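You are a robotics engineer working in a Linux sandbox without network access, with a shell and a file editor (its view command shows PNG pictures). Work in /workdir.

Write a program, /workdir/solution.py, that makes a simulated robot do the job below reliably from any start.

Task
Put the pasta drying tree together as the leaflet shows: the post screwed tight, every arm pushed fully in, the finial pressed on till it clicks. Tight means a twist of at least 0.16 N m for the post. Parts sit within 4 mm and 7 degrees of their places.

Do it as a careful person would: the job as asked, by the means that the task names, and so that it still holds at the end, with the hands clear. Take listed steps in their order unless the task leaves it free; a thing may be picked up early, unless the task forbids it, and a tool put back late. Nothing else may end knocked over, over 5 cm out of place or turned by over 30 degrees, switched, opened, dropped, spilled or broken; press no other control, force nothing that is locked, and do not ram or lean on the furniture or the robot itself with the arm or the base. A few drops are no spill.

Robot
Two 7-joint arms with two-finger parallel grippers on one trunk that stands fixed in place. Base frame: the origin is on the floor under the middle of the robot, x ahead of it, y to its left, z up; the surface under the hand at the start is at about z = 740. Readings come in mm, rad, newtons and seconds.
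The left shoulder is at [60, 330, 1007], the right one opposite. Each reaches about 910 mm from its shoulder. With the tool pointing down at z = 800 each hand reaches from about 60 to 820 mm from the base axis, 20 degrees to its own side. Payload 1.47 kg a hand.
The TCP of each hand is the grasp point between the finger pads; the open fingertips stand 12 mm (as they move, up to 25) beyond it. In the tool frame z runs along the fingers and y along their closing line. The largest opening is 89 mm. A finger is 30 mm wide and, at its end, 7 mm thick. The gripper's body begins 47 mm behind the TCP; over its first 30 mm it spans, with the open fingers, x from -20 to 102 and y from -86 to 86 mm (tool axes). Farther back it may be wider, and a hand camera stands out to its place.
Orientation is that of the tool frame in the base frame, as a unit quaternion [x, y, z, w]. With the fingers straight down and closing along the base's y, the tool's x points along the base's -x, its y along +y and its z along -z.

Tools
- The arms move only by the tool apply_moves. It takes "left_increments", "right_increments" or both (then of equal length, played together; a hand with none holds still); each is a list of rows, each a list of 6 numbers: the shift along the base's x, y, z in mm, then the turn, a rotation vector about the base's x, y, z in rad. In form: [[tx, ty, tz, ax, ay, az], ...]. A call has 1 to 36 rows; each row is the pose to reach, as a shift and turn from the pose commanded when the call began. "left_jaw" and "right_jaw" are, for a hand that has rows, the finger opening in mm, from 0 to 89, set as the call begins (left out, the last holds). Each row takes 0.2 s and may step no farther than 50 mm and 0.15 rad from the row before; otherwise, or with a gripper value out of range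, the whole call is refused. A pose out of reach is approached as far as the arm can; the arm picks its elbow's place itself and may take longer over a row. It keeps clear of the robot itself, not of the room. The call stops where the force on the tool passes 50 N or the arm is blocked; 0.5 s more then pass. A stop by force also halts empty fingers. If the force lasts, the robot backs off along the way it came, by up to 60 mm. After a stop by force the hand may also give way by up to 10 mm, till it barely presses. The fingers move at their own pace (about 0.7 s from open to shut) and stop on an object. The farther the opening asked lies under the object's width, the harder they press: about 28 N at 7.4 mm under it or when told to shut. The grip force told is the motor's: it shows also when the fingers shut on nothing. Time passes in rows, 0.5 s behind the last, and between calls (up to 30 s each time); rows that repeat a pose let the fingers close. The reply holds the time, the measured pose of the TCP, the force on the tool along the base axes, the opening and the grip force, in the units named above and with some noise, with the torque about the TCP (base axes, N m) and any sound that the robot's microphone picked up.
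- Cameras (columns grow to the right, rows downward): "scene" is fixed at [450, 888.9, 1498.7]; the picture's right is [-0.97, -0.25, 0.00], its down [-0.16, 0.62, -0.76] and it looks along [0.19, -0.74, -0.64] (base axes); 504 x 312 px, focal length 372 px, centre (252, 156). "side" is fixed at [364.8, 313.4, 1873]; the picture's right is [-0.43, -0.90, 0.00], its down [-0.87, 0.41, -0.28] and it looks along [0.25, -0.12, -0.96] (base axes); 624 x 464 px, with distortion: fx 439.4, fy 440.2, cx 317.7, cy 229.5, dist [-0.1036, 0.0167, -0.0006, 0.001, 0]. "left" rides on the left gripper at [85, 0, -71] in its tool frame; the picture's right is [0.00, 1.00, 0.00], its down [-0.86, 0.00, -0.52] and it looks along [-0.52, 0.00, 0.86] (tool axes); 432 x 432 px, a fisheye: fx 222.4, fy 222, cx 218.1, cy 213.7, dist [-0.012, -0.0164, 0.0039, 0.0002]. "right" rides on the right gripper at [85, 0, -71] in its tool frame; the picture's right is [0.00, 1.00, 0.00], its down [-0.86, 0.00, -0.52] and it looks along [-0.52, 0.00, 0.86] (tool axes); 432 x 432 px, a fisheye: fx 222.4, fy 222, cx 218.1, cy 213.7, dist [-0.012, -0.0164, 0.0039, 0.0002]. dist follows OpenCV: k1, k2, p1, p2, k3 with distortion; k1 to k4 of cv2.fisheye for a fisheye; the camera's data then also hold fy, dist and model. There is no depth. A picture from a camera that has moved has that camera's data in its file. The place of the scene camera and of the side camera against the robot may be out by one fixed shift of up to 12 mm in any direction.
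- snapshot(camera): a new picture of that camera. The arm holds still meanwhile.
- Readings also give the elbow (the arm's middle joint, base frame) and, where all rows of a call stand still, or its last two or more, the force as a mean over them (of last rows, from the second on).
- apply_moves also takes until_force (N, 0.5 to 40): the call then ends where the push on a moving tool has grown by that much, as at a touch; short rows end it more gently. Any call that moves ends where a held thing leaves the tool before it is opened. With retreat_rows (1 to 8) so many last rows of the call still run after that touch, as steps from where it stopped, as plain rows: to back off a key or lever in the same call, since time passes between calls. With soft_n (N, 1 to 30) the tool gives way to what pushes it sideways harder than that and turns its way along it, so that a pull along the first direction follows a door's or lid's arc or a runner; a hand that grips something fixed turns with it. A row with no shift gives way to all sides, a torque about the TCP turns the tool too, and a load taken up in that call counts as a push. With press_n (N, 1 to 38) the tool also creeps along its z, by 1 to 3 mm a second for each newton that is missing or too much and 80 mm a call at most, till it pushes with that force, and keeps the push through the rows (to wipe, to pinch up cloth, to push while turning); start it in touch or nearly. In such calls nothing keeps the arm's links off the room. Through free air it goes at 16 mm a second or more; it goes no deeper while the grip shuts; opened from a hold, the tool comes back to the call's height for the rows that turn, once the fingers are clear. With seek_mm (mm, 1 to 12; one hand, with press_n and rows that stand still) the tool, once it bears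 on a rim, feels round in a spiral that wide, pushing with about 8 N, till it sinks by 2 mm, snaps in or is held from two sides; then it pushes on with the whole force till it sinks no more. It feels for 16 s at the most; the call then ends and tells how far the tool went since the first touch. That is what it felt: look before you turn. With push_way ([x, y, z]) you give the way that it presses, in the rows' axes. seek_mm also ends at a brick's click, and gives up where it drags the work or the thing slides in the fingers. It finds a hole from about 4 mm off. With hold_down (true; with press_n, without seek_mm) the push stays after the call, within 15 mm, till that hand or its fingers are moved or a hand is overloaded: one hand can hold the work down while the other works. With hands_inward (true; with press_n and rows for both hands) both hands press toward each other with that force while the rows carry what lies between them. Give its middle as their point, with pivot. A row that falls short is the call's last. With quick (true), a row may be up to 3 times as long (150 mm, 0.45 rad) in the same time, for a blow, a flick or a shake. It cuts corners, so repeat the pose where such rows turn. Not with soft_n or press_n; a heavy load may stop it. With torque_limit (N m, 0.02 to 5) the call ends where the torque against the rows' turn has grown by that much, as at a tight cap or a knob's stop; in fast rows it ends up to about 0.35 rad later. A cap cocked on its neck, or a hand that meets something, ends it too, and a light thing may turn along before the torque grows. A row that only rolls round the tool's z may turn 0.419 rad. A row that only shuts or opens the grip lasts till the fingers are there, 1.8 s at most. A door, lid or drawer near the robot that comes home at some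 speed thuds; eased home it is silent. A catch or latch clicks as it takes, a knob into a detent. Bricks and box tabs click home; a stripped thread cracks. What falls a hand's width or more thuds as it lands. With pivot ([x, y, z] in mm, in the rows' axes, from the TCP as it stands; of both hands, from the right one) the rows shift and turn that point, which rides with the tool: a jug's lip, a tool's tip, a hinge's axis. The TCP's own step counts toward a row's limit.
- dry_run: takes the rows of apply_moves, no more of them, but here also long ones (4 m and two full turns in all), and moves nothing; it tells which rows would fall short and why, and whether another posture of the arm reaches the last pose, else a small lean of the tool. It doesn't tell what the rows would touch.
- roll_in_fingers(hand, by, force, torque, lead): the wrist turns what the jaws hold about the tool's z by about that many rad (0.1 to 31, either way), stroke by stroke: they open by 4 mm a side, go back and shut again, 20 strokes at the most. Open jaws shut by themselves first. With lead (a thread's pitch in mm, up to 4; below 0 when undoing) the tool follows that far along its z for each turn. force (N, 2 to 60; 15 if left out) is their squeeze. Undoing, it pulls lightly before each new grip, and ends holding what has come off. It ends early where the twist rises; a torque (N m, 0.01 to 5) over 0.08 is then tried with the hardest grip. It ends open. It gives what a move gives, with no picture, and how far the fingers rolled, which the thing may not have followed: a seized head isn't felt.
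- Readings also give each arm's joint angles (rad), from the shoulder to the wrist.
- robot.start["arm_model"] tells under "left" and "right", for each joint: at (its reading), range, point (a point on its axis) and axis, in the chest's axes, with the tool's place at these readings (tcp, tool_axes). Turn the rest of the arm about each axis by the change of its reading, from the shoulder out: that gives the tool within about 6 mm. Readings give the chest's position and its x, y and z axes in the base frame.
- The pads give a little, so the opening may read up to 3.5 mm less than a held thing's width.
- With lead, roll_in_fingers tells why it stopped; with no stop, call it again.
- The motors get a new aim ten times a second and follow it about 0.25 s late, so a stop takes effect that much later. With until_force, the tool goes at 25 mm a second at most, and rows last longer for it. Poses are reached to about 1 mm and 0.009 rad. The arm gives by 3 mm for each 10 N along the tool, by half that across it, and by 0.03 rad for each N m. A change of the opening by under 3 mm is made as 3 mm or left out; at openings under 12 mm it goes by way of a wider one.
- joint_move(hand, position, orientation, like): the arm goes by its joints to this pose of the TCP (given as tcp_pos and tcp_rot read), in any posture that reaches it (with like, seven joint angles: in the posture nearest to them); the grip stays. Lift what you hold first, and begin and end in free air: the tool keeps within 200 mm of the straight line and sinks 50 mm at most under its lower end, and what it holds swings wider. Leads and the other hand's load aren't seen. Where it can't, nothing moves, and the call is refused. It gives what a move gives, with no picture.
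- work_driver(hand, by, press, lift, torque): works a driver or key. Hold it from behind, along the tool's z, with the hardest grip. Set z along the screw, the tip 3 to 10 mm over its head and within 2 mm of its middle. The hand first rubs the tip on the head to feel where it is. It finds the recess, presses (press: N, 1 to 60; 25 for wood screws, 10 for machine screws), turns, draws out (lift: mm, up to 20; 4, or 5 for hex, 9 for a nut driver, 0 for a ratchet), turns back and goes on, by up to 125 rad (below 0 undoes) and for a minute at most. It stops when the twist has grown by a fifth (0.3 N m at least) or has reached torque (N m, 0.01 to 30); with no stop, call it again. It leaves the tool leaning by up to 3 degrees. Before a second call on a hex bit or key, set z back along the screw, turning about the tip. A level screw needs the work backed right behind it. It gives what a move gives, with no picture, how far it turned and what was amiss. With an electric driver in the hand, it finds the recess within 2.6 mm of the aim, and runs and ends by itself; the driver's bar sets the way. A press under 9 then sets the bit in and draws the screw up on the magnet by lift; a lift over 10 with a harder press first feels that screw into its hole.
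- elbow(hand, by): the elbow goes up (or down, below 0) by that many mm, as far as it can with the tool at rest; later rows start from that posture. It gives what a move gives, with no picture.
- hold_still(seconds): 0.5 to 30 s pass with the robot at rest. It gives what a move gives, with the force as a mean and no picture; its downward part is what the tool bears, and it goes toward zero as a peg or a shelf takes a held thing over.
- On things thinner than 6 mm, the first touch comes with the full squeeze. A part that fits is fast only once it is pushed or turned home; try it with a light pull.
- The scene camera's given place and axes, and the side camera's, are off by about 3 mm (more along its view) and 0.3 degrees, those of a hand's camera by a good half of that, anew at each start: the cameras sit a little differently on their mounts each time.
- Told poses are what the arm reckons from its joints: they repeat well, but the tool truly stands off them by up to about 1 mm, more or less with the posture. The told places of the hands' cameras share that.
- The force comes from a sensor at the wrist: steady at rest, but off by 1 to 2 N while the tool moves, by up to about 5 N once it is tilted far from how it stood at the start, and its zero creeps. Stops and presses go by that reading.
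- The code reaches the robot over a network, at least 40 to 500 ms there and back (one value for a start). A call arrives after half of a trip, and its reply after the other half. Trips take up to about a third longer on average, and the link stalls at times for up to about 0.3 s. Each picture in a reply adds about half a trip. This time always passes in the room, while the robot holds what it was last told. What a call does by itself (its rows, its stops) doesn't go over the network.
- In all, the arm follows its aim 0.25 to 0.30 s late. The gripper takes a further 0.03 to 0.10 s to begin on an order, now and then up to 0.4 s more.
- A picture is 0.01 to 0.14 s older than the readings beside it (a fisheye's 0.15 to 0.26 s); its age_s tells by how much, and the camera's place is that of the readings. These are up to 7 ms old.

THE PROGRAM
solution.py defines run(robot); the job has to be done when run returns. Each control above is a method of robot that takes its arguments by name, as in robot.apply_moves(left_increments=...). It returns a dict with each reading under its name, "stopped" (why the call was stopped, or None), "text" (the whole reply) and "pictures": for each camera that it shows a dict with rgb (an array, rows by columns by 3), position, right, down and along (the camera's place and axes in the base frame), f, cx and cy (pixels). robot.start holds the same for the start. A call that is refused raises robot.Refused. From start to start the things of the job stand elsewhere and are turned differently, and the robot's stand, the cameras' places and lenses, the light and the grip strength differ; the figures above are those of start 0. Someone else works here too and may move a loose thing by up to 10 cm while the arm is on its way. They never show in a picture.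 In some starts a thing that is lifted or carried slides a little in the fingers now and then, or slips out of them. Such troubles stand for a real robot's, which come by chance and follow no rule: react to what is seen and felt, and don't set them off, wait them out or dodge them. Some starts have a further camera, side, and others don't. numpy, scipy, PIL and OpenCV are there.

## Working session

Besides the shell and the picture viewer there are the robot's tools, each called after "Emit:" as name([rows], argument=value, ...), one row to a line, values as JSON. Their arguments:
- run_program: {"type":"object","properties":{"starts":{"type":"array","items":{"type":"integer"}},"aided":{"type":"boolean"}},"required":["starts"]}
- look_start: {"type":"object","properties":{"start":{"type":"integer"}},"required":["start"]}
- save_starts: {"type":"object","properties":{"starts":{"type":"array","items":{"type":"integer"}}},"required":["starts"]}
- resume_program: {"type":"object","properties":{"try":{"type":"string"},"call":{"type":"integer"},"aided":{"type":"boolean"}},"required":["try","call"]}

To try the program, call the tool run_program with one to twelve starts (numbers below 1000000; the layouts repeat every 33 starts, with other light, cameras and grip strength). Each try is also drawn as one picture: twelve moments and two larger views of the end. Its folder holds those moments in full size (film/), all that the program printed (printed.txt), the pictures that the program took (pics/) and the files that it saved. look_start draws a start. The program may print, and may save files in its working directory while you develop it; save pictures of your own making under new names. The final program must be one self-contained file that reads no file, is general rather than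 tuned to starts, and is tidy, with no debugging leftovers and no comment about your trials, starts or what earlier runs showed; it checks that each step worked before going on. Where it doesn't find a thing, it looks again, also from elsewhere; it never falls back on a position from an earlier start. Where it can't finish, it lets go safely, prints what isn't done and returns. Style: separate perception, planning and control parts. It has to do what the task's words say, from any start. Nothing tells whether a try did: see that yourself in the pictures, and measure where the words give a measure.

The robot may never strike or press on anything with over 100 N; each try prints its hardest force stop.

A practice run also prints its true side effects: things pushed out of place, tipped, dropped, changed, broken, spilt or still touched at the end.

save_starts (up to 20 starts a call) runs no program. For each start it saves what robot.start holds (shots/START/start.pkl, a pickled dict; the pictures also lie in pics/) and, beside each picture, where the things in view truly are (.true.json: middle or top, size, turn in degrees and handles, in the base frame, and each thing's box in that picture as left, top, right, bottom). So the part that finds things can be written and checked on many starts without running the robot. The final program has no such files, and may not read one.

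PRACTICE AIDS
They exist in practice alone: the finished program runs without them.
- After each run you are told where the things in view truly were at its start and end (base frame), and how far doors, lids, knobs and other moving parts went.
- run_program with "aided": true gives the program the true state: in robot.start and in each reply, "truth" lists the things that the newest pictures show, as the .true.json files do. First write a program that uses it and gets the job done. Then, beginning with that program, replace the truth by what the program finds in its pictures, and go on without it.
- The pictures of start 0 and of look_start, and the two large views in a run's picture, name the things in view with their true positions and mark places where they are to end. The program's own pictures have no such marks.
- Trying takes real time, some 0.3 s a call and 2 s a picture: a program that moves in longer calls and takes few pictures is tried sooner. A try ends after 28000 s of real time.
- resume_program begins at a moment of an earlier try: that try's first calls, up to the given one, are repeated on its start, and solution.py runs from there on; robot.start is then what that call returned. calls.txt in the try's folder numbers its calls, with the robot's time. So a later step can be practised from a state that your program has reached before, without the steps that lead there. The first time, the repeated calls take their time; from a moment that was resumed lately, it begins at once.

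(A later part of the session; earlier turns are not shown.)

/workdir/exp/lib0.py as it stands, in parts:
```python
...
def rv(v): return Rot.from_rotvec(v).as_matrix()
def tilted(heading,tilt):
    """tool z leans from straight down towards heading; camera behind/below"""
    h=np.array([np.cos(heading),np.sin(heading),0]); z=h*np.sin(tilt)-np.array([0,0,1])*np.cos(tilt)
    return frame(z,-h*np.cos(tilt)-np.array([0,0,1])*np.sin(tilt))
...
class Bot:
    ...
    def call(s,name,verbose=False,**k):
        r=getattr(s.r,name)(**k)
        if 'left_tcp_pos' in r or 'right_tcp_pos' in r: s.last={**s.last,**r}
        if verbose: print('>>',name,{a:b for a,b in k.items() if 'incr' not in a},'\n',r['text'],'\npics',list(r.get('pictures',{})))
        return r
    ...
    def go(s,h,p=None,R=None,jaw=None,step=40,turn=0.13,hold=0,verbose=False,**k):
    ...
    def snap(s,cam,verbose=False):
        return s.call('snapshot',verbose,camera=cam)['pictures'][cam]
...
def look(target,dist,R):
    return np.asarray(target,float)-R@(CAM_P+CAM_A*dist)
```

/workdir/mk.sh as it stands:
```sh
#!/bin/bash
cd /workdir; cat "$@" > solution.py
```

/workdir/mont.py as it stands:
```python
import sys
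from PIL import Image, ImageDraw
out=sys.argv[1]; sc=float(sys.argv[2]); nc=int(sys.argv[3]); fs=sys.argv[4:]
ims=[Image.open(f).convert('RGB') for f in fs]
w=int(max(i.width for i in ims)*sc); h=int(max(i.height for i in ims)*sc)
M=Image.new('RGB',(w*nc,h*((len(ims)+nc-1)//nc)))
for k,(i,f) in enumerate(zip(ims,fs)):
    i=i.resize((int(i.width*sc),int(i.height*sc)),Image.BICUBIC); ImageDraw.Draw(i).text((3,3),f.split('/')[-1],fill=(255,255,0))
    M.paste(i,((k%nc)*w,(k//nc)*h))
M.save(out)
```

View /workdir/v/a.png

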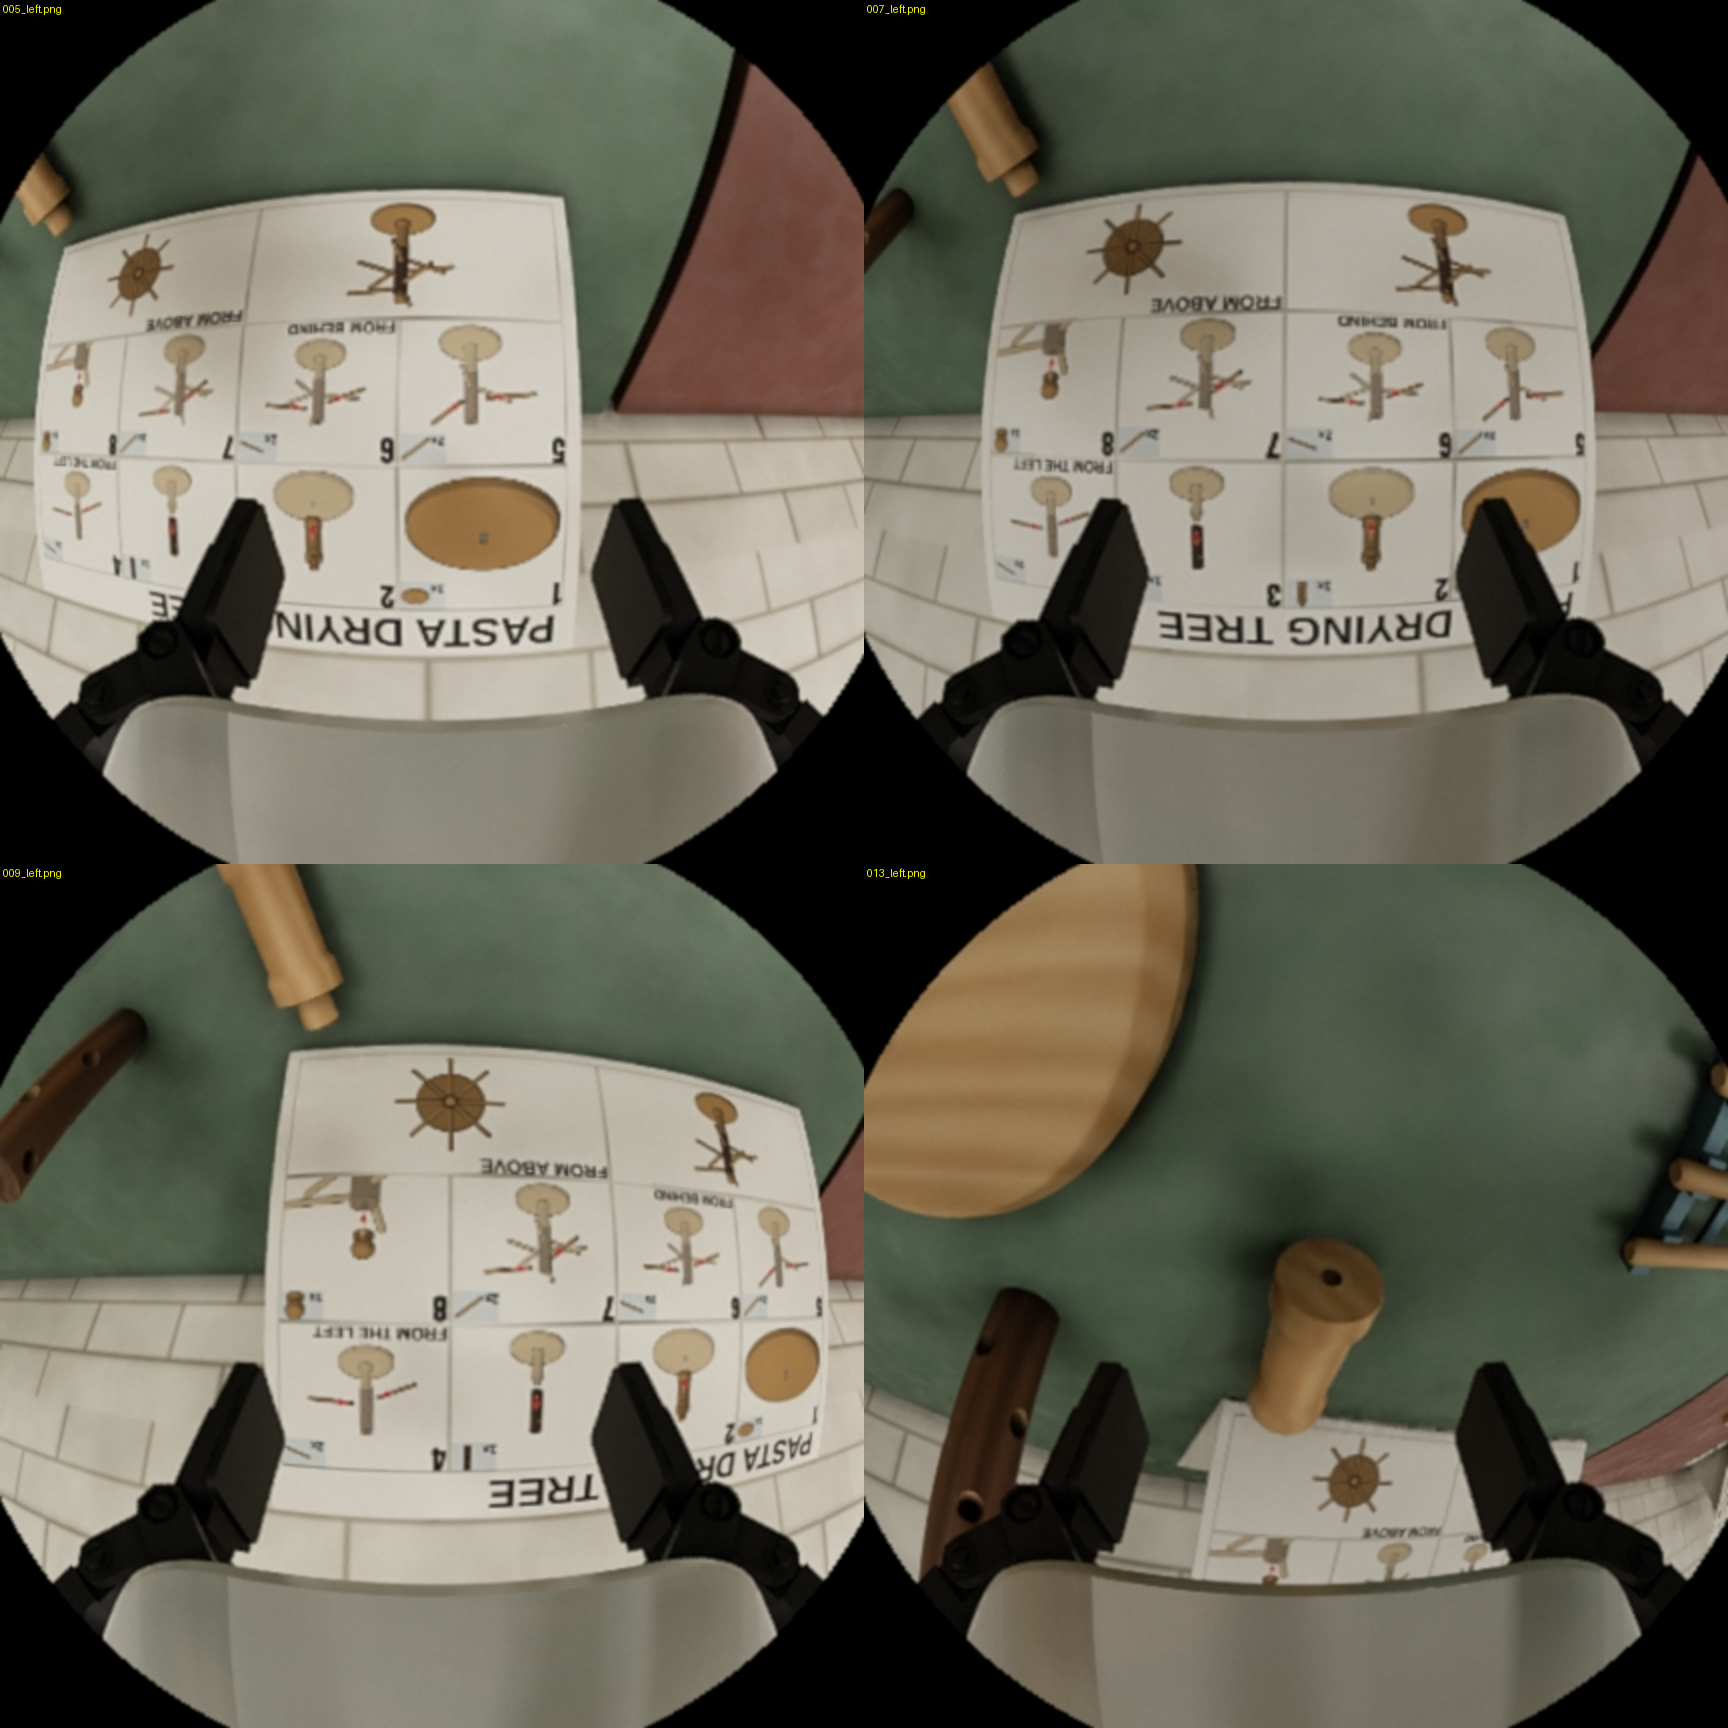

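View /workdir/v/b.png

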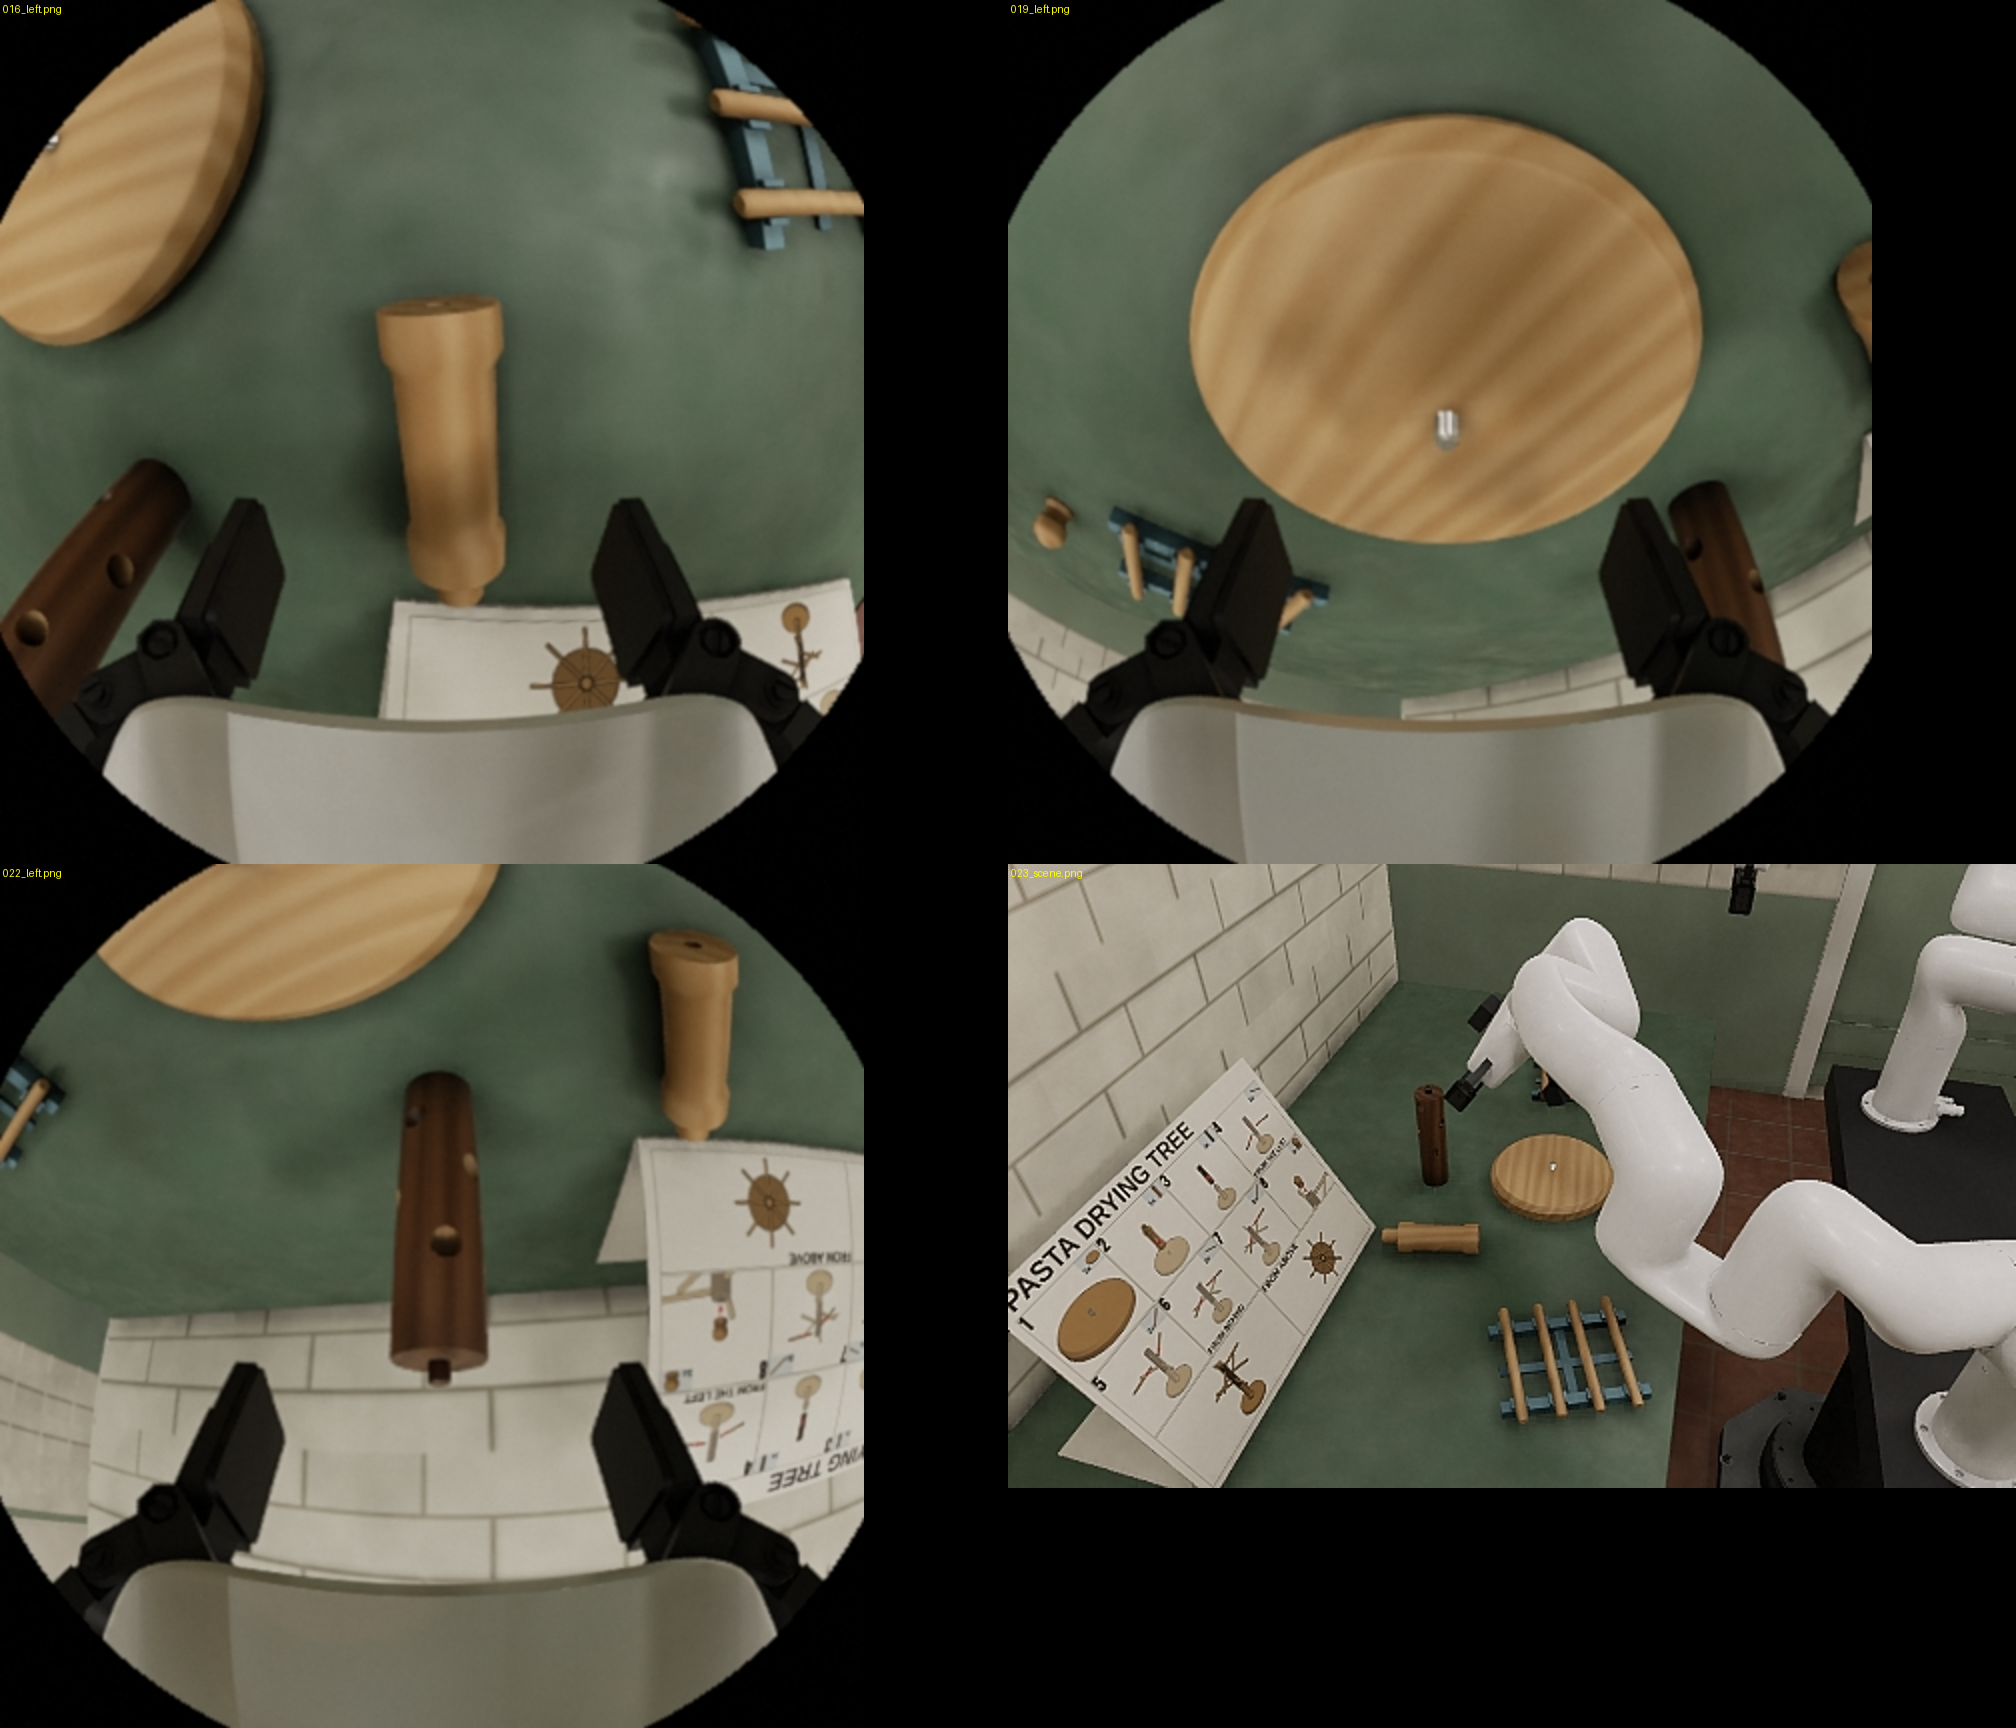

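```bash
cd /workdir; cat > exp/kin.py <<'E'
import numpy as np
from scipy.spatial.transform import Rotation as Rot
class Kin:
    def __init__(s,start,h):
        m=start['arm_model'][h]; c=np.array(start['chest position']); A=np.array(start['chest axes']).T
        s.at=np.array(m['at']); s.rng=np.array(m['range']); s.pt=np.array(m['point'])@A.T+c
        s.ax=np.array(m['axis'])@A.T; s.ax/=np.linalg.norm(s.ax,axis=1)[:,None]
        s.tcp=A@np.array(m['tcp'])+c; s.R0=A@np.array(m['tool_axes']).T
    def fk(s,q):
        R=np.eye(3); t=np.zeros(3); P=[];X=[]
        Rs=Rot.from_rotvec(s.ax*(np.asarray(q)-s.at)[:,None]).as_matrix()
        for i in range(7):
            P.append(R@s.pt[i]+t); X.append(R@s.ax[i])
            t=R@(s.pt[i]-Rs[i]@s.pt[i])+t; R=R@Rs[i]
        return R@s.tcp+t,R@s.R0,np.array(P),np.array(X)
    def ik(s,p,R,q0,it=100):
        q=np.array(q0,float)
        for k in range(it):
            pc,Rc,P,X=s.fk(q); e=np.r_[(p-pc)/300,Rot.from_matrix(R@Rc.T).as_rotvec()]
            if np.linalg.norm(e)<1e-3: return q,True
            J=np.vstack([np.cross(X,pc-P).T/300,X.T])
            dq=J.T@np.linalg.solve(J@J.T+1e-3*np.eye(6),e); dq*=min(1,0.3/np.abs(dq).max())
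            q=np.clip(q+dq,s.rng[:,0],s.rng[:,1])
        return q,False
E
cat > t1.py <<'E'
import sys,pickle; sys.path.insert(0,'exp')
from lib0 import *; from kin import *
d=pickle.load(open('shots/0/start.pkl','rb'))
for h in('left','right'):
    k=Kin(d,h); p,R,P,X=k.fk(np.zeros(7)); print(h,p,R,P,X,sep='\n')
k=Kin(d,'right')
for z in (761,900,1030):
  for tilt in (0,15,30,45,60,90):
    out=[]
    for y in (-400,-200,0,100,200):
        q=k.at; best=None
        for x in range(400,1100,10):
            R=tilted(np.arctan2(y+330,x-60),np.radians(tilt))
            q,ok=k.ik(np.array([x,y,z]),R,q)
            if ok: best=x
            elif best: break
        out.append(best)
    print(z,tilt,out)
E
python3 t1.py
cat > exp/e2.py <<'E'
def run(robot):
    b=Bot(robot)
    H=np.array([624,48,900.])
    b.go('left',[400,330,1100])
    R=tilted(0,0)
    b.go('right',H+[0,0,80],R,hold=2)
    b.go('right',H+[0,0,-12],R,hold=2,jaw=70); b.snap('right')
    b.go('right',jaw=30,hold=5,verbose=True); b.snap('right')
    C=np.array([560,0,1080.])
    b.go('right',C,hold=2)
    b.call('hold_still',True,seconds=1)
    RL=tilted(np.radians(-70),np.radians(59))
    b.go('left',look(C+[0,0,-95],230,RL),RL,hold=2)
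    b.go('left',look(C+[0,0,-95],195,RL),RL,hold=2)
    b.snap('scene')
    for i in range(8):
        b.go('right',R=rv([0,0,-np.radians(45*i)])@R,hold=2,turn=0.3); b.snap('left')
    b.go('right',R=rv([0,0,-np.radians(160)])@R,hold=2,turn=0.3)
    b.go('right',R=R,hold=2,turn=0.3)
    b.go('left',look(C+[0,0,-95],300,RL),RL,hold=2)
    b.go('right',C+[0,-100,0],R=rv(np.radians(70)*np.array([np.cos(.35),np.sin(.35),0]))@R,hold=2); b.snap('left')
    b.go('right',C+[0,-30,-20],hold=2); b.snap('left')
E
./mk.sh exp/lib0.py exp/e2.py
```

```text
left
[ -41.31  329.91 1889.49]
[[-1.  0. -0.]
 [-0. -1.  0.]
 [-0.  0.  1.]]
[[  59.77  329.92 1007.1 ]
 [  59.77  329.92 1007.1 ]
 [  59.8   329.92 1300.08]
 [ 112.23  329.95 1300.14]
 [  34.7   329.92 1642.66]
 [  34.7   329.92 1642.66]
 [ -41.29  329.86 1739.69]]
[[ 0.  0. -1.]
 [-0.  1.  0.]
 [-0. -0. -1.]
 [-0.  1. -0.]
 [ 0.  0. -1.]
 [-0.  1. -0.]
 [ 0. -0. -1.]]
right
[ -41.08 -330.1  1889.39]
[[-1.  0. -0.]
 [-0. -1.  0.]
 [-0.  0.  1.]]
[[  60.03 -330.08 1007.1 ]
 [  60.03 -330.08 1007.1 ]
 [  60.06 -330.06 1300.09]
 [ 112.54 -330.11 1300.14]
 [  35.01 -330.11 1642.6 ]
 [  35.01 -330.11 1642.6 ]
 [ -41.08 -330.11 1739.59]]
[[ 0.  0.  1.]
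 [-0.  1.  0.]
 [-0. -0.  1.]
 [-0.  1. -0.]
 [-0.  0.  1.]
 [-0.  1. -0.]
 [-0.  0.  1.]]
761 0 [780, 750, 700, 630, 550]
761 15 [840, 810, 770, 710, 630]
761 30 [890, 880, 820, 770, 700]
761 45 [910, 910, 850, 810, 740]
761 60 [920, 900, 860, 810, 750]
761 90 [None, None, 800, 750, 680]
900 0 [760, 740, 680, 620, 520]
900 15 [830, 810, 700, 700, 620]
900 30 [890, 870, 770, 770, 700]
900 45 [930, 920, 400, 820, 750]
900 60 [950, 940, 890, 840, 780]
900 90 [950, 940, None, 840, 780]
1030 0 [720, 700, 630, 560, 450]
1030 15 [790, 780, 660, 660, 570]
1030 30 [860, 850, 740, 430, 660]
1030 45 [910, 900, 800, 470, 730]
1030 60 [950, 940, 850, 440, 780]
1030 90 [570, 530, 870, 840, 770]
```

Emit:
run_program(starts=[9], aided=true)

```text
start 9: the program ran to its end; ended at 42 s after 34 calls; force stops 0; side effects: pt head is still touched; picture: runs/004_start9/film.png
truly, at the start (base frame, mm): round tree base middle [477.0, 82.0, 759.0], turned 5.0 degrees; drilled head middle [624.0, 48.0, 826.0], turned -98.0 degrees; dowel arm middle [383.0, 376.0, 760.0], turned -121.0 degrees; dowel arm middle [345.0, -265.0, 760.0], turned -99.0 degrees; dowel arm middle [421.0, 353.0, 760.0], turned -121.0 degrees; dowel arm middle [389.0, -272.0, 760.0], turned -99.0 degrees; dowel arm middle [458.0, 330.0, 760.0], turned -121.0 degrees; dowel arm middle [432.0, -279.0, 760.0], turned -99.0 degrees; dowel arm middle [496.0, 307.0, 760.0], turned -121.0 degrees; dowel arm middle [476.0, -285.0, 760.0], turned -99.0 degrees; post middle [567.0, -106.0, 761.0], turned -145.0 degrees; ball finial middle [431.0, -89.0, 758.0], turned -113.0 degrees; dowel rest middle [411.0, -275.0, 750.0], turned -99.0 degrees; dowel rest middle [439.0, 341.0, 750.0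], turned -121.0 degrees; leaflet middle [773.0, 326.0, 873.0], turned -85.0 degrees
truly, at the end (base frame, mm): round tree base middle [477.0, 82.0, 759.0], turned 5.0 degrees; drilled head middle [540.0, 24.0, 1039.0], turned -128.0 degrees; dowel arm middle [383.0, 376.0, 760.0], turned -121.0 degrees; dowel arm middle [345.0, -265.0, 760.0], turned -99.0 degrees; dowel arm middle [421.0, 353.0, 760.0], turned -121.0 degrees; dowel arm middle [389.0, -272.0, 760.0], turned -99.0 degrees; dowel arm middle [458.0, 330.0, 760.0], turned -121.0 degrees; dowel arm middle [432.0, -279.0, 760.0], turned -99.0 degrees; dowel arm middle [496.0, 307.0, 760.0], turned -121.0 degrees; dowel arm middle [476.0, -285.0, 760.0], turned -99.0 degrees; post middle [567.0, -106.0, 761.0], turned -145.0 degrees; ball finial middle [431.0, -89.0, 758.0], turned -113.0 degrees; dowel rest middle [439.0, 341.0, 750.0], turned -121.0 degrees; leaflet middle [773.0, 326.0, 873.0], turned -85.0 degrees; dowel rest middle [411.0, -275.0, 750.0], turned -99.0 degrees
rce: 0.0
left_joint angles: [0.545, -0.511, -0.398, 2.094, -0.19, 1.525, -2.937]
left_elbow: [-16.0, 399.8, 1286.1]
right_tcp_pos: [559.5, 0.1, 1080.1]
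right_tcp_rot: [-0.001, 1.0, -0.001, 0.001]
right_contact_force: [0.1, 0.1, -1.3]
right_mean force: [0.07, 0.12, -1.35]
right_ft_torque: [-0.02, 0.02, 0.01]
right_gripper_width: 41.6
right_finger_force: 27.5
right_joint angles: [-0.031, 0.73, 1.18, 1.037, -0.677, 1.733, -2.238]
right_elbow: [271.9, -288.0, 1212.0]
chest position: [0.0, -0.0, 1007.0]
chest axes: [[1.0, 0.0, 0.0], [0.0, 1.0, 0.0], [0.0, 0.0, 1.0]] 
pics []
left go [ 517.12  117.8  1020.51] err [-15.72  24.8    9.79] 0.2017 F [0.6, 0.3, -0.1] T [-0.04, 0.06, -0.1] w 88.8 0.1 stop None t 15.6
left go [ 529.09   84.91 1020.63] err [-25.79  51.79   9.47] 0.192 F [0.9, -0.1, -0.7] T [-0.06, 0.05, -0.1] w 88.8 0.0 stop None t 16.4
right go [ 560.    0. 1080.] err [-0.4  0.3 -0.2] 0.0035 F [0.4, 0.2, -1.5] T [-0.03, 0.06, 0.01] w 41.6 28.2 stop None t 17.8
right go [ 560.    0. 1080.] err [0.2 0.1 0. ] 0.0021 F [0.1, 0.1, -1.1] T [-0.01, 0.0, 0.0] w 41.6 27.2 stop None t 19.5
right go [ 560.    0. 1080.] err [-0.1  0.1  0.4] 0.004 F [0.1, 0.0, -1.3] T [0.0, 0.03, 0.0] w 41.6 27.9 stop None t 21.3
right go [ 560.    0. 1080.] err [ 0.2 -0.3 -0.3] 0.006 F [0.0, -0.2, -1.7] T [0.01, 0.0, 0.01] w 41.6 27.7 stop None t 23.2
right go [ 560.    0. 1080.] err [ 0.2 -0.1  0.7] 0.0035 F [-0.3, 0.4, -1.1] T [-0.06, -0.05, 0.0] w 41.6 27.9 stop None t 24.9
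right go [ 560.    0. 1080.] err [-0.1  0.6 -0.1] 0.0024 F [-0.2, 0.2, -1.0] T [-0.03, -0.01, 0.01] w 41.6 27.8 stop None t 26.7
right go [ 560.    0. 1080.] err [0.4 0.1 0. ] 0.0035 F [0.1, 0.2, -1.4] T [-0.03, 0.02, 0.01] w 41.6 27.8 stop None t 28.4
right go [ 560.    0. 1080.] err [-0.1  0.2  0.4] 0.0031 F [0.0, -0.4, -1.2] T [0.05, 0.02, 0.01] w 41.6 27.6 stop None t 30.1
right go [ 560.    0. 1080.] err [0.1 0.5 0.3] 0.0029 F [-0.1, 0.0, -1.1] T [0.01, -0.01, 0.01] w 41.6 28.0 stop None t 33.3
right go [ 560.    0. 1080.] err [0.1 0.1 0.3] 0.0075 F [-0.1, -0.2, -1.4] T [0.04, -0.02, -0.01] w 41.6 28.4 stop None t 36.3
left go [ 493.18  183.58 1020.27] err [  9.52 -46.08  10.73] 0.192 F [0.9, 0.5, -0.3] T [-0.07, 0.07, -0.13] w 88.8 0.0 stop None t 37.1
right go [ 560. -100. 1080.] err [-0.1 -0.5  0.5] 0.0014 F [0.2, 0.1, -1.1] T [-0.06, 0.0, 0.04] w 41.6 28.5 stop None t 40.2
right go [ 560.  -30. 1060.] err [-0.6  0.   0.2] 0.0022 F [0.1, -0.1, -1.0] T [-0.08, -0.03, 0.02] w 41.6 27.8 stop None t 41.7
```

```bash
cd /workdir; p=runs/004_start9/pics; grep -E "^(left|right) go" runs/004_start9/printed.txt | head -8; ls $p/*.png | tr '\n' ' '; python3 mont.py v/a.png 1 4 $(ls $p/*.png | grep -v 000_)
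```

```text
left go [ 400  330 1100] err [-0.3  0.1  0.1] 0.002 F [-0.2, 0.1, -0.1] T [-0.02, -0.04, -0.02] w 88.8 0.1 stop None t 2.0
right go [624.  48. 980.] err [-0.5 -0.3  0.1] 0.0035 F [0.3, 0.0, -0.4] T [-0.01, 0.04, 0.01] w 88.8 0.0 stop None t 4.8
right go [624.  48. 888.] err [-0.3 -0.3 -0.2] 0.0035 F [0.1, 0.3, 0.0] T [-0.05, 0.03, 0.0] w 69.9 0.1 stop None t 6.4
right go [624.  48. 888.] err [-0.4 -0.4 -0.1] 0.0028 F [-0.2, 0.2, 0.4] T [-0.06, 0.03, 0.01] w 41.6 28.2 stop None t 8.8
right go [ 560.    0. 1080.] err [-0.6  0.2  0.4] 0.0035 F [0.1, 0.1, -1.4] T [-0.03, 0.02, 0.01] w 41.6 27.6 stop None t 11.1
left go [ 517.12  117.8  1020.51] err [-15.72  24.8    9.79] 0.2017 F [0.6, 0.3, -0.1] T [-0.04, 0.06, -0.1] w 88.8 0.1 stop None t 15.6
left go [ 529.09   84.91 1020.63] err [-25.79  51.79   9.47] 0.192 F [0.9, -0.1, -0.7] T [-0.06, 0.05, -0.1] w 88.8 0.0 stop None t 16.4
right go [ 560.    0. 1080.] err [-0.4  0.3 -0.2] 0.0035 F [0.4, 0.2, -1.5] T [-0.03, 0.06, 0.01] w 41.6 28.2 stop None t 17.8
runs/004_start9/pics/000_left.png runs/004_start9/pics/000_right.png runs/004_start9/pics/000_scene.png runs/004_start9/pics/000_side.png runs/004_start9/pics/005_right.png runs/004_start9/pics/007_right.png runs/004_start9/pics/013_scene.png runs/004_start9/pics/015_left.png runs/004_start9/pics/017_left.png runs/004_start9/pics/019_left.png runs/004_start9/pics/022_left.png runs/004_start9/pics/024_left.png runs/004_start9/pics/026_left.png runs/004_start9/pics/029_left.png runs/004_start9/pics/031_left.png runs/004_start9/pics/037_left.png runs/004_start9/pics/040_left.png 
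```

View /workdir/v/a.png

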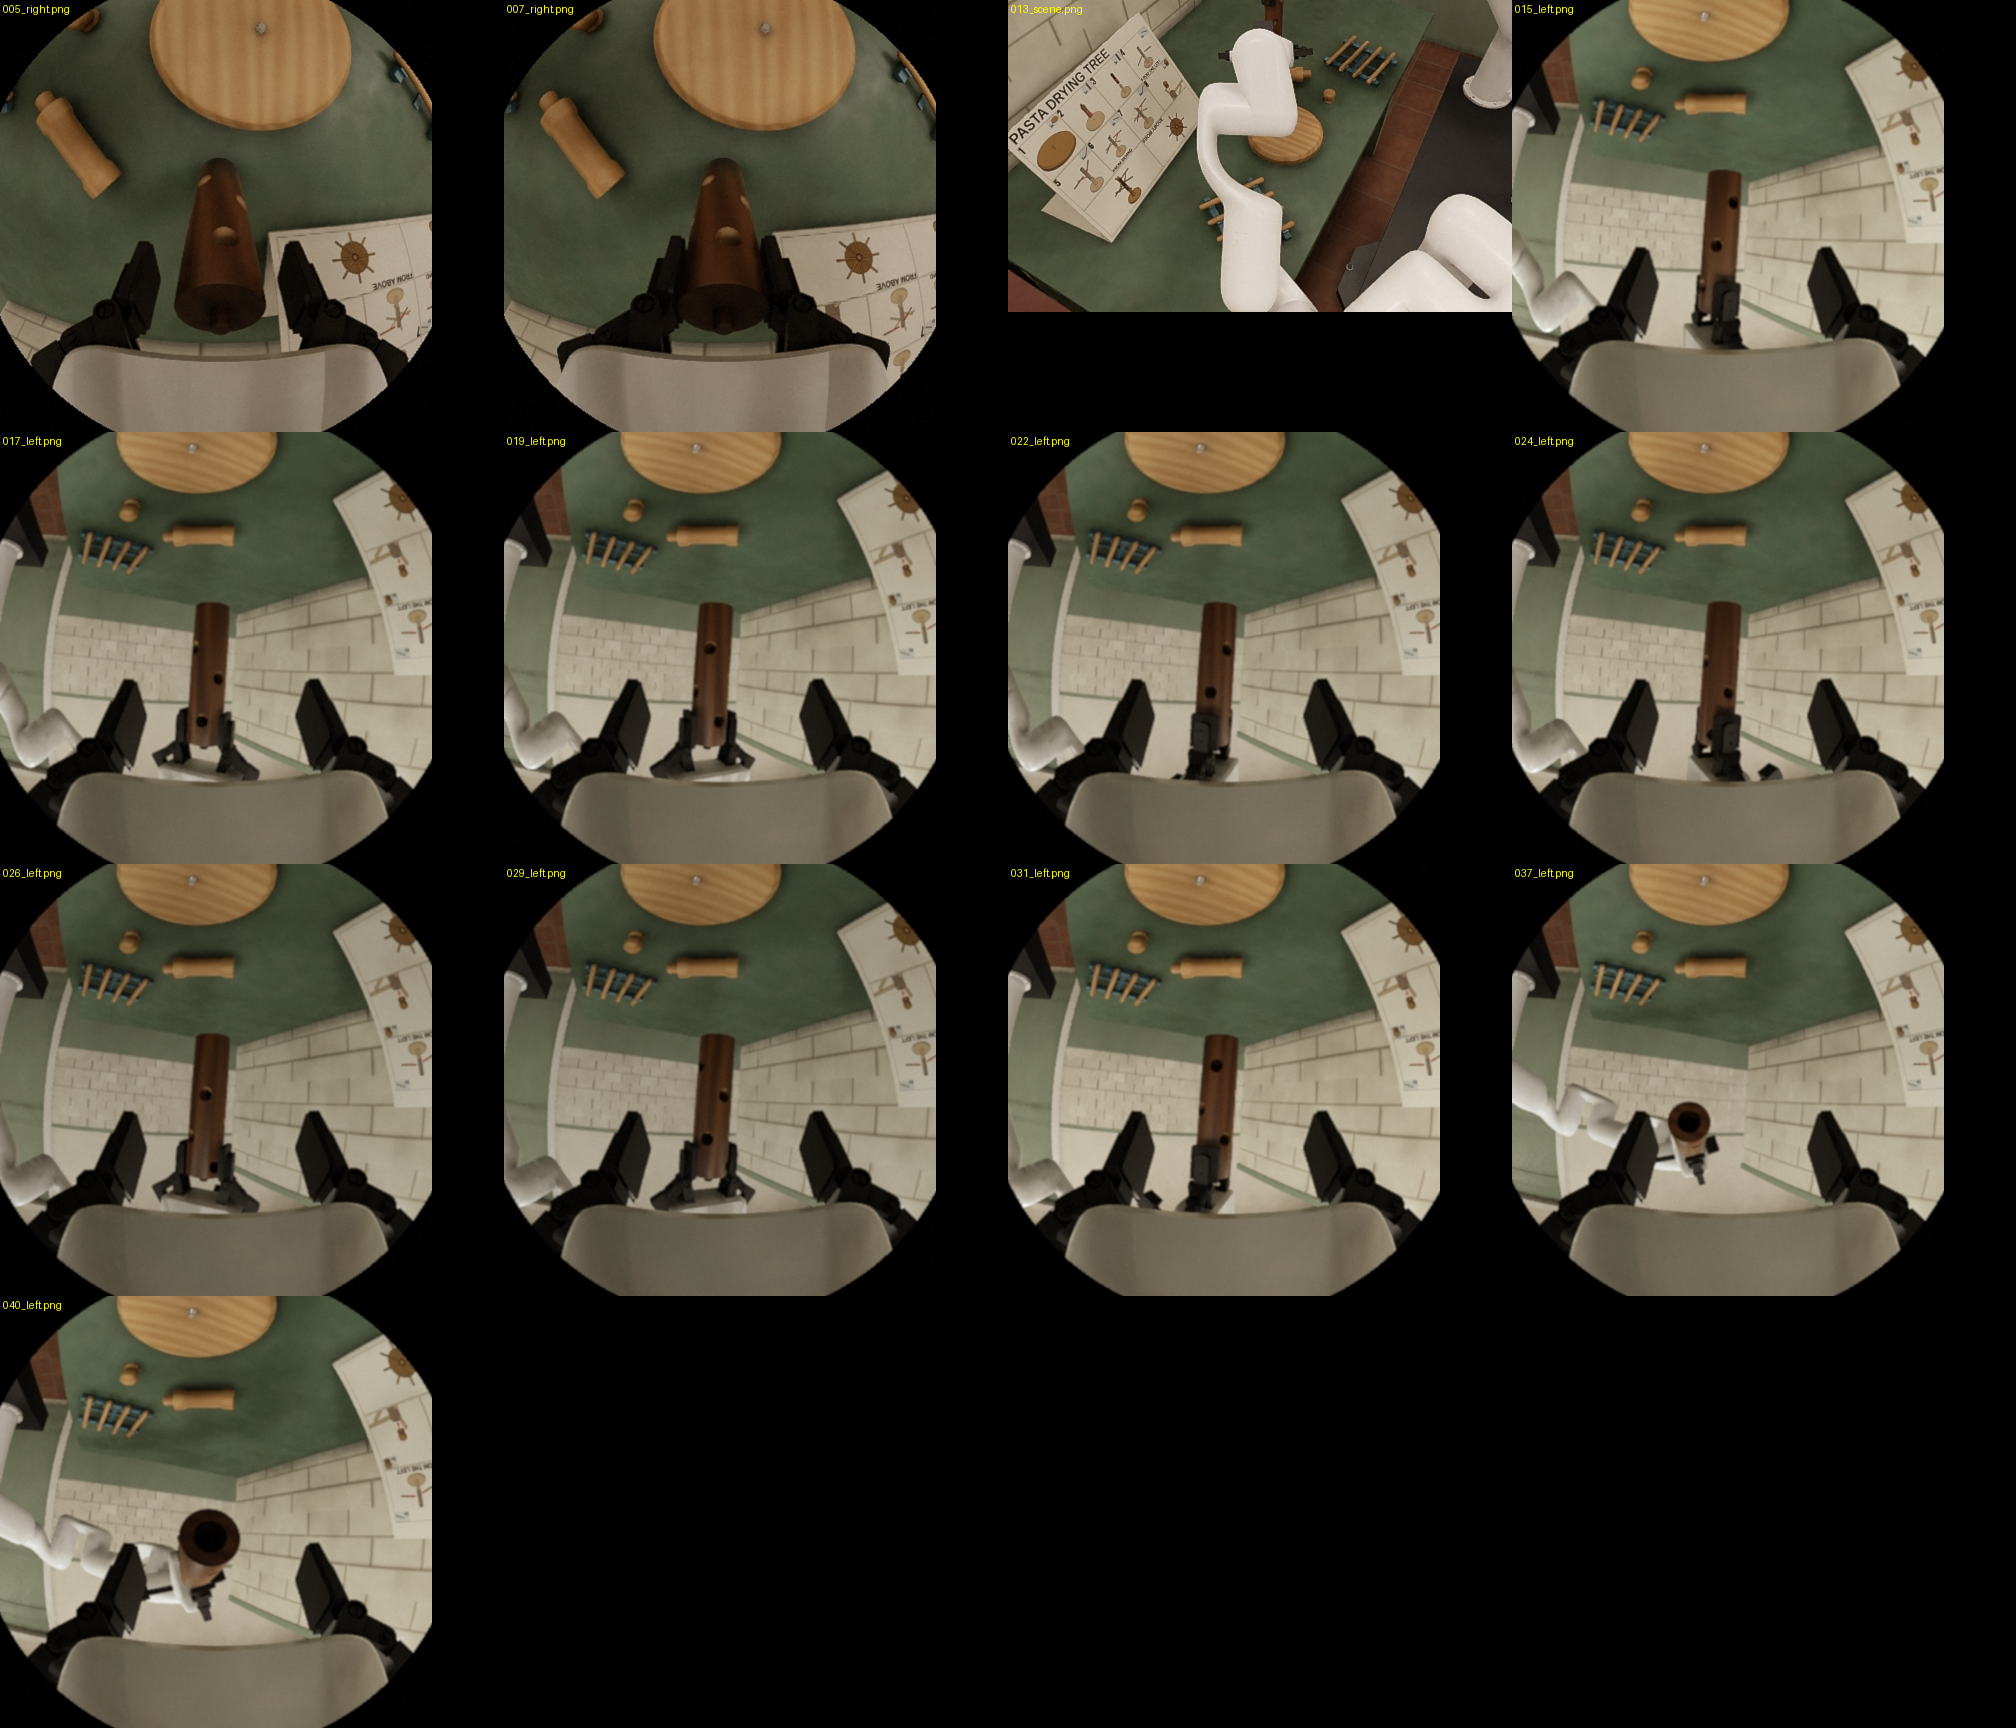

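```bash
cd /workdir; cat > exp/cam.py <<'E'
import numpy as np, json, cv2
from PIL import Image
class View:
    def __init__(s,p):
        s.rgb=p['rgb']; s.pos=np.array(p['position'],float)
        A=np.array([p['right'],p['down'],p['along']],float); u,_,vt=np.linalg.svd(A); s.A=u@vt
        s.f=np.array([p['f'],p.get('fy',p['f'])]); s.c=np.array([p['cx'],p['cy']]); s.model=p.get('model'); s.k=np.array(p.get('dist',[0]*5),float)
    def project(s,P):
        q=(np.asarray(P,float)-s.pos)@s.A.T; k=s.k
        if s.model=='fisheye':
            r=np.hypot(q[...,0],q[...,1])+1e-9; t=np.arctan2(r,q[...,2]); t2=t*t
            d=t*(1+t2*(k[0]+t2*(k[1]+t2*(k[2]+t2*k[3])))); xy=q[...,:2]*(d/r)[...,None]
        else:
            x=q[...,0]/q[...,2]; y=q[...,1]/q[...,2]; r2=x*x+y*y; g=1+r2*(k[0]+r2*(k[1]+r2*k[4]))
            xy=np.stack([x*g+2*k[2]*x*y+k[3]*(r2+2*x*x),y*g+k[2]*(r2+2*y*y)+2*k[3]*x*y],-1)
        return xy*s.f+s.c
    def ray(s,uv):
        xy=(np.asarray(uv,float)-s.c)/s.f; k=s.k
        if s.model=='fisheye':
            d=np.linalg.norm(xy,axis=-1)+1e-9; t=d.copy()
            for _ in range(10):
                t2=t*t; t=d/(1+t2*(k[0]+t2*(k[1]+t2*(k[2]+t2*k[3]))))
            q=np.concatenate([xy*(np.sin(t)/d)[...,None],np.cos(t)[...,None]],-1)
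        else:
            u=xy.copy()
            for _ in range(10):
                r2=(u*u).sum(-1,keepdims=True); u=xy/(1+r2*(k[0]+r2*(k[1]+r2*k[4])))
            q=np.concatenate([u,np.ones_like(u[...,:1])],-1); q/=np.linalg.norm(q,axis=-1,keepdims=True)
        return q@s.A
    def sample(s,P,img=None,interp=cv2.INTER_CUBIC):
        uv=s.project(P).astype(np.float32)
        return cv2.remap(s.rgb if img is None else img,uv[...,0],uv[...,1],interp)
def load(f):
    f=f.replace('.png',''); p=json.load(open(f+'.json')); p['rgb']=np.array(Image.open(f+'.png').convert('RGB')); return View(p)
E
cat > t2.py <<'E'
import sys,glob; sys.path.insert(0,'exp')
from lib0 import *; from cam import *
fs=sorted(glob.glob('runs/004_start9/pics/0[1-3]*_left.png'))[:8]
out=[]
for i,f in enumerate(fs):
    v=load(f); C=np.array([560,0,1080-148.])
    d=v.pos-C; a0=np.arctan2(d[1],d[0])
    S=5
    th=a0+np.radians(np.arange(-90,90,1/S/21*180/np.pi)); z=np.arange(175,-5,-1/S)
    P=C+np.stack(np.broadcast_arrays(21*np.cos(th)[None],21*np.sin(th)[None],z[:,None]),-1)
    im=v.sample(P); im=np.clip(im*2.2,0,255).astype(np.uint8)
    for zz in range(0,175,10): cv2.putText(im,str(zz),(0,int((175-zz)*S)),0,0.4,(255,255,0)); cv2.line(im,(0,int((175-zz)*S)),(30,int((175-zz)*S)),(255,255,0))
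    yaw=-98-45*i
    for t in range(0,360,15):
        x=((np.radians(t+yaw)-th[0])%(2*np.pi))*21*S
        if x<im.shape[1]: cv2.line(im,(int(x),870),(int(x),900),(0,255,255)); 
        if x<im.shape[1] and t%45==0: cv2.putText(im,str(t),(int(x)-8,865),0,0.4,(0,255,255))
    out.append(im[:,40:-40] if 0 else im)
Image.fromarray(np.hstack(out)).resize((1980,675)).save('v/a.png')
print(v.pos)
E
python3 t2.py
```

```text
[ 451.2  230.6 1005.3]
```

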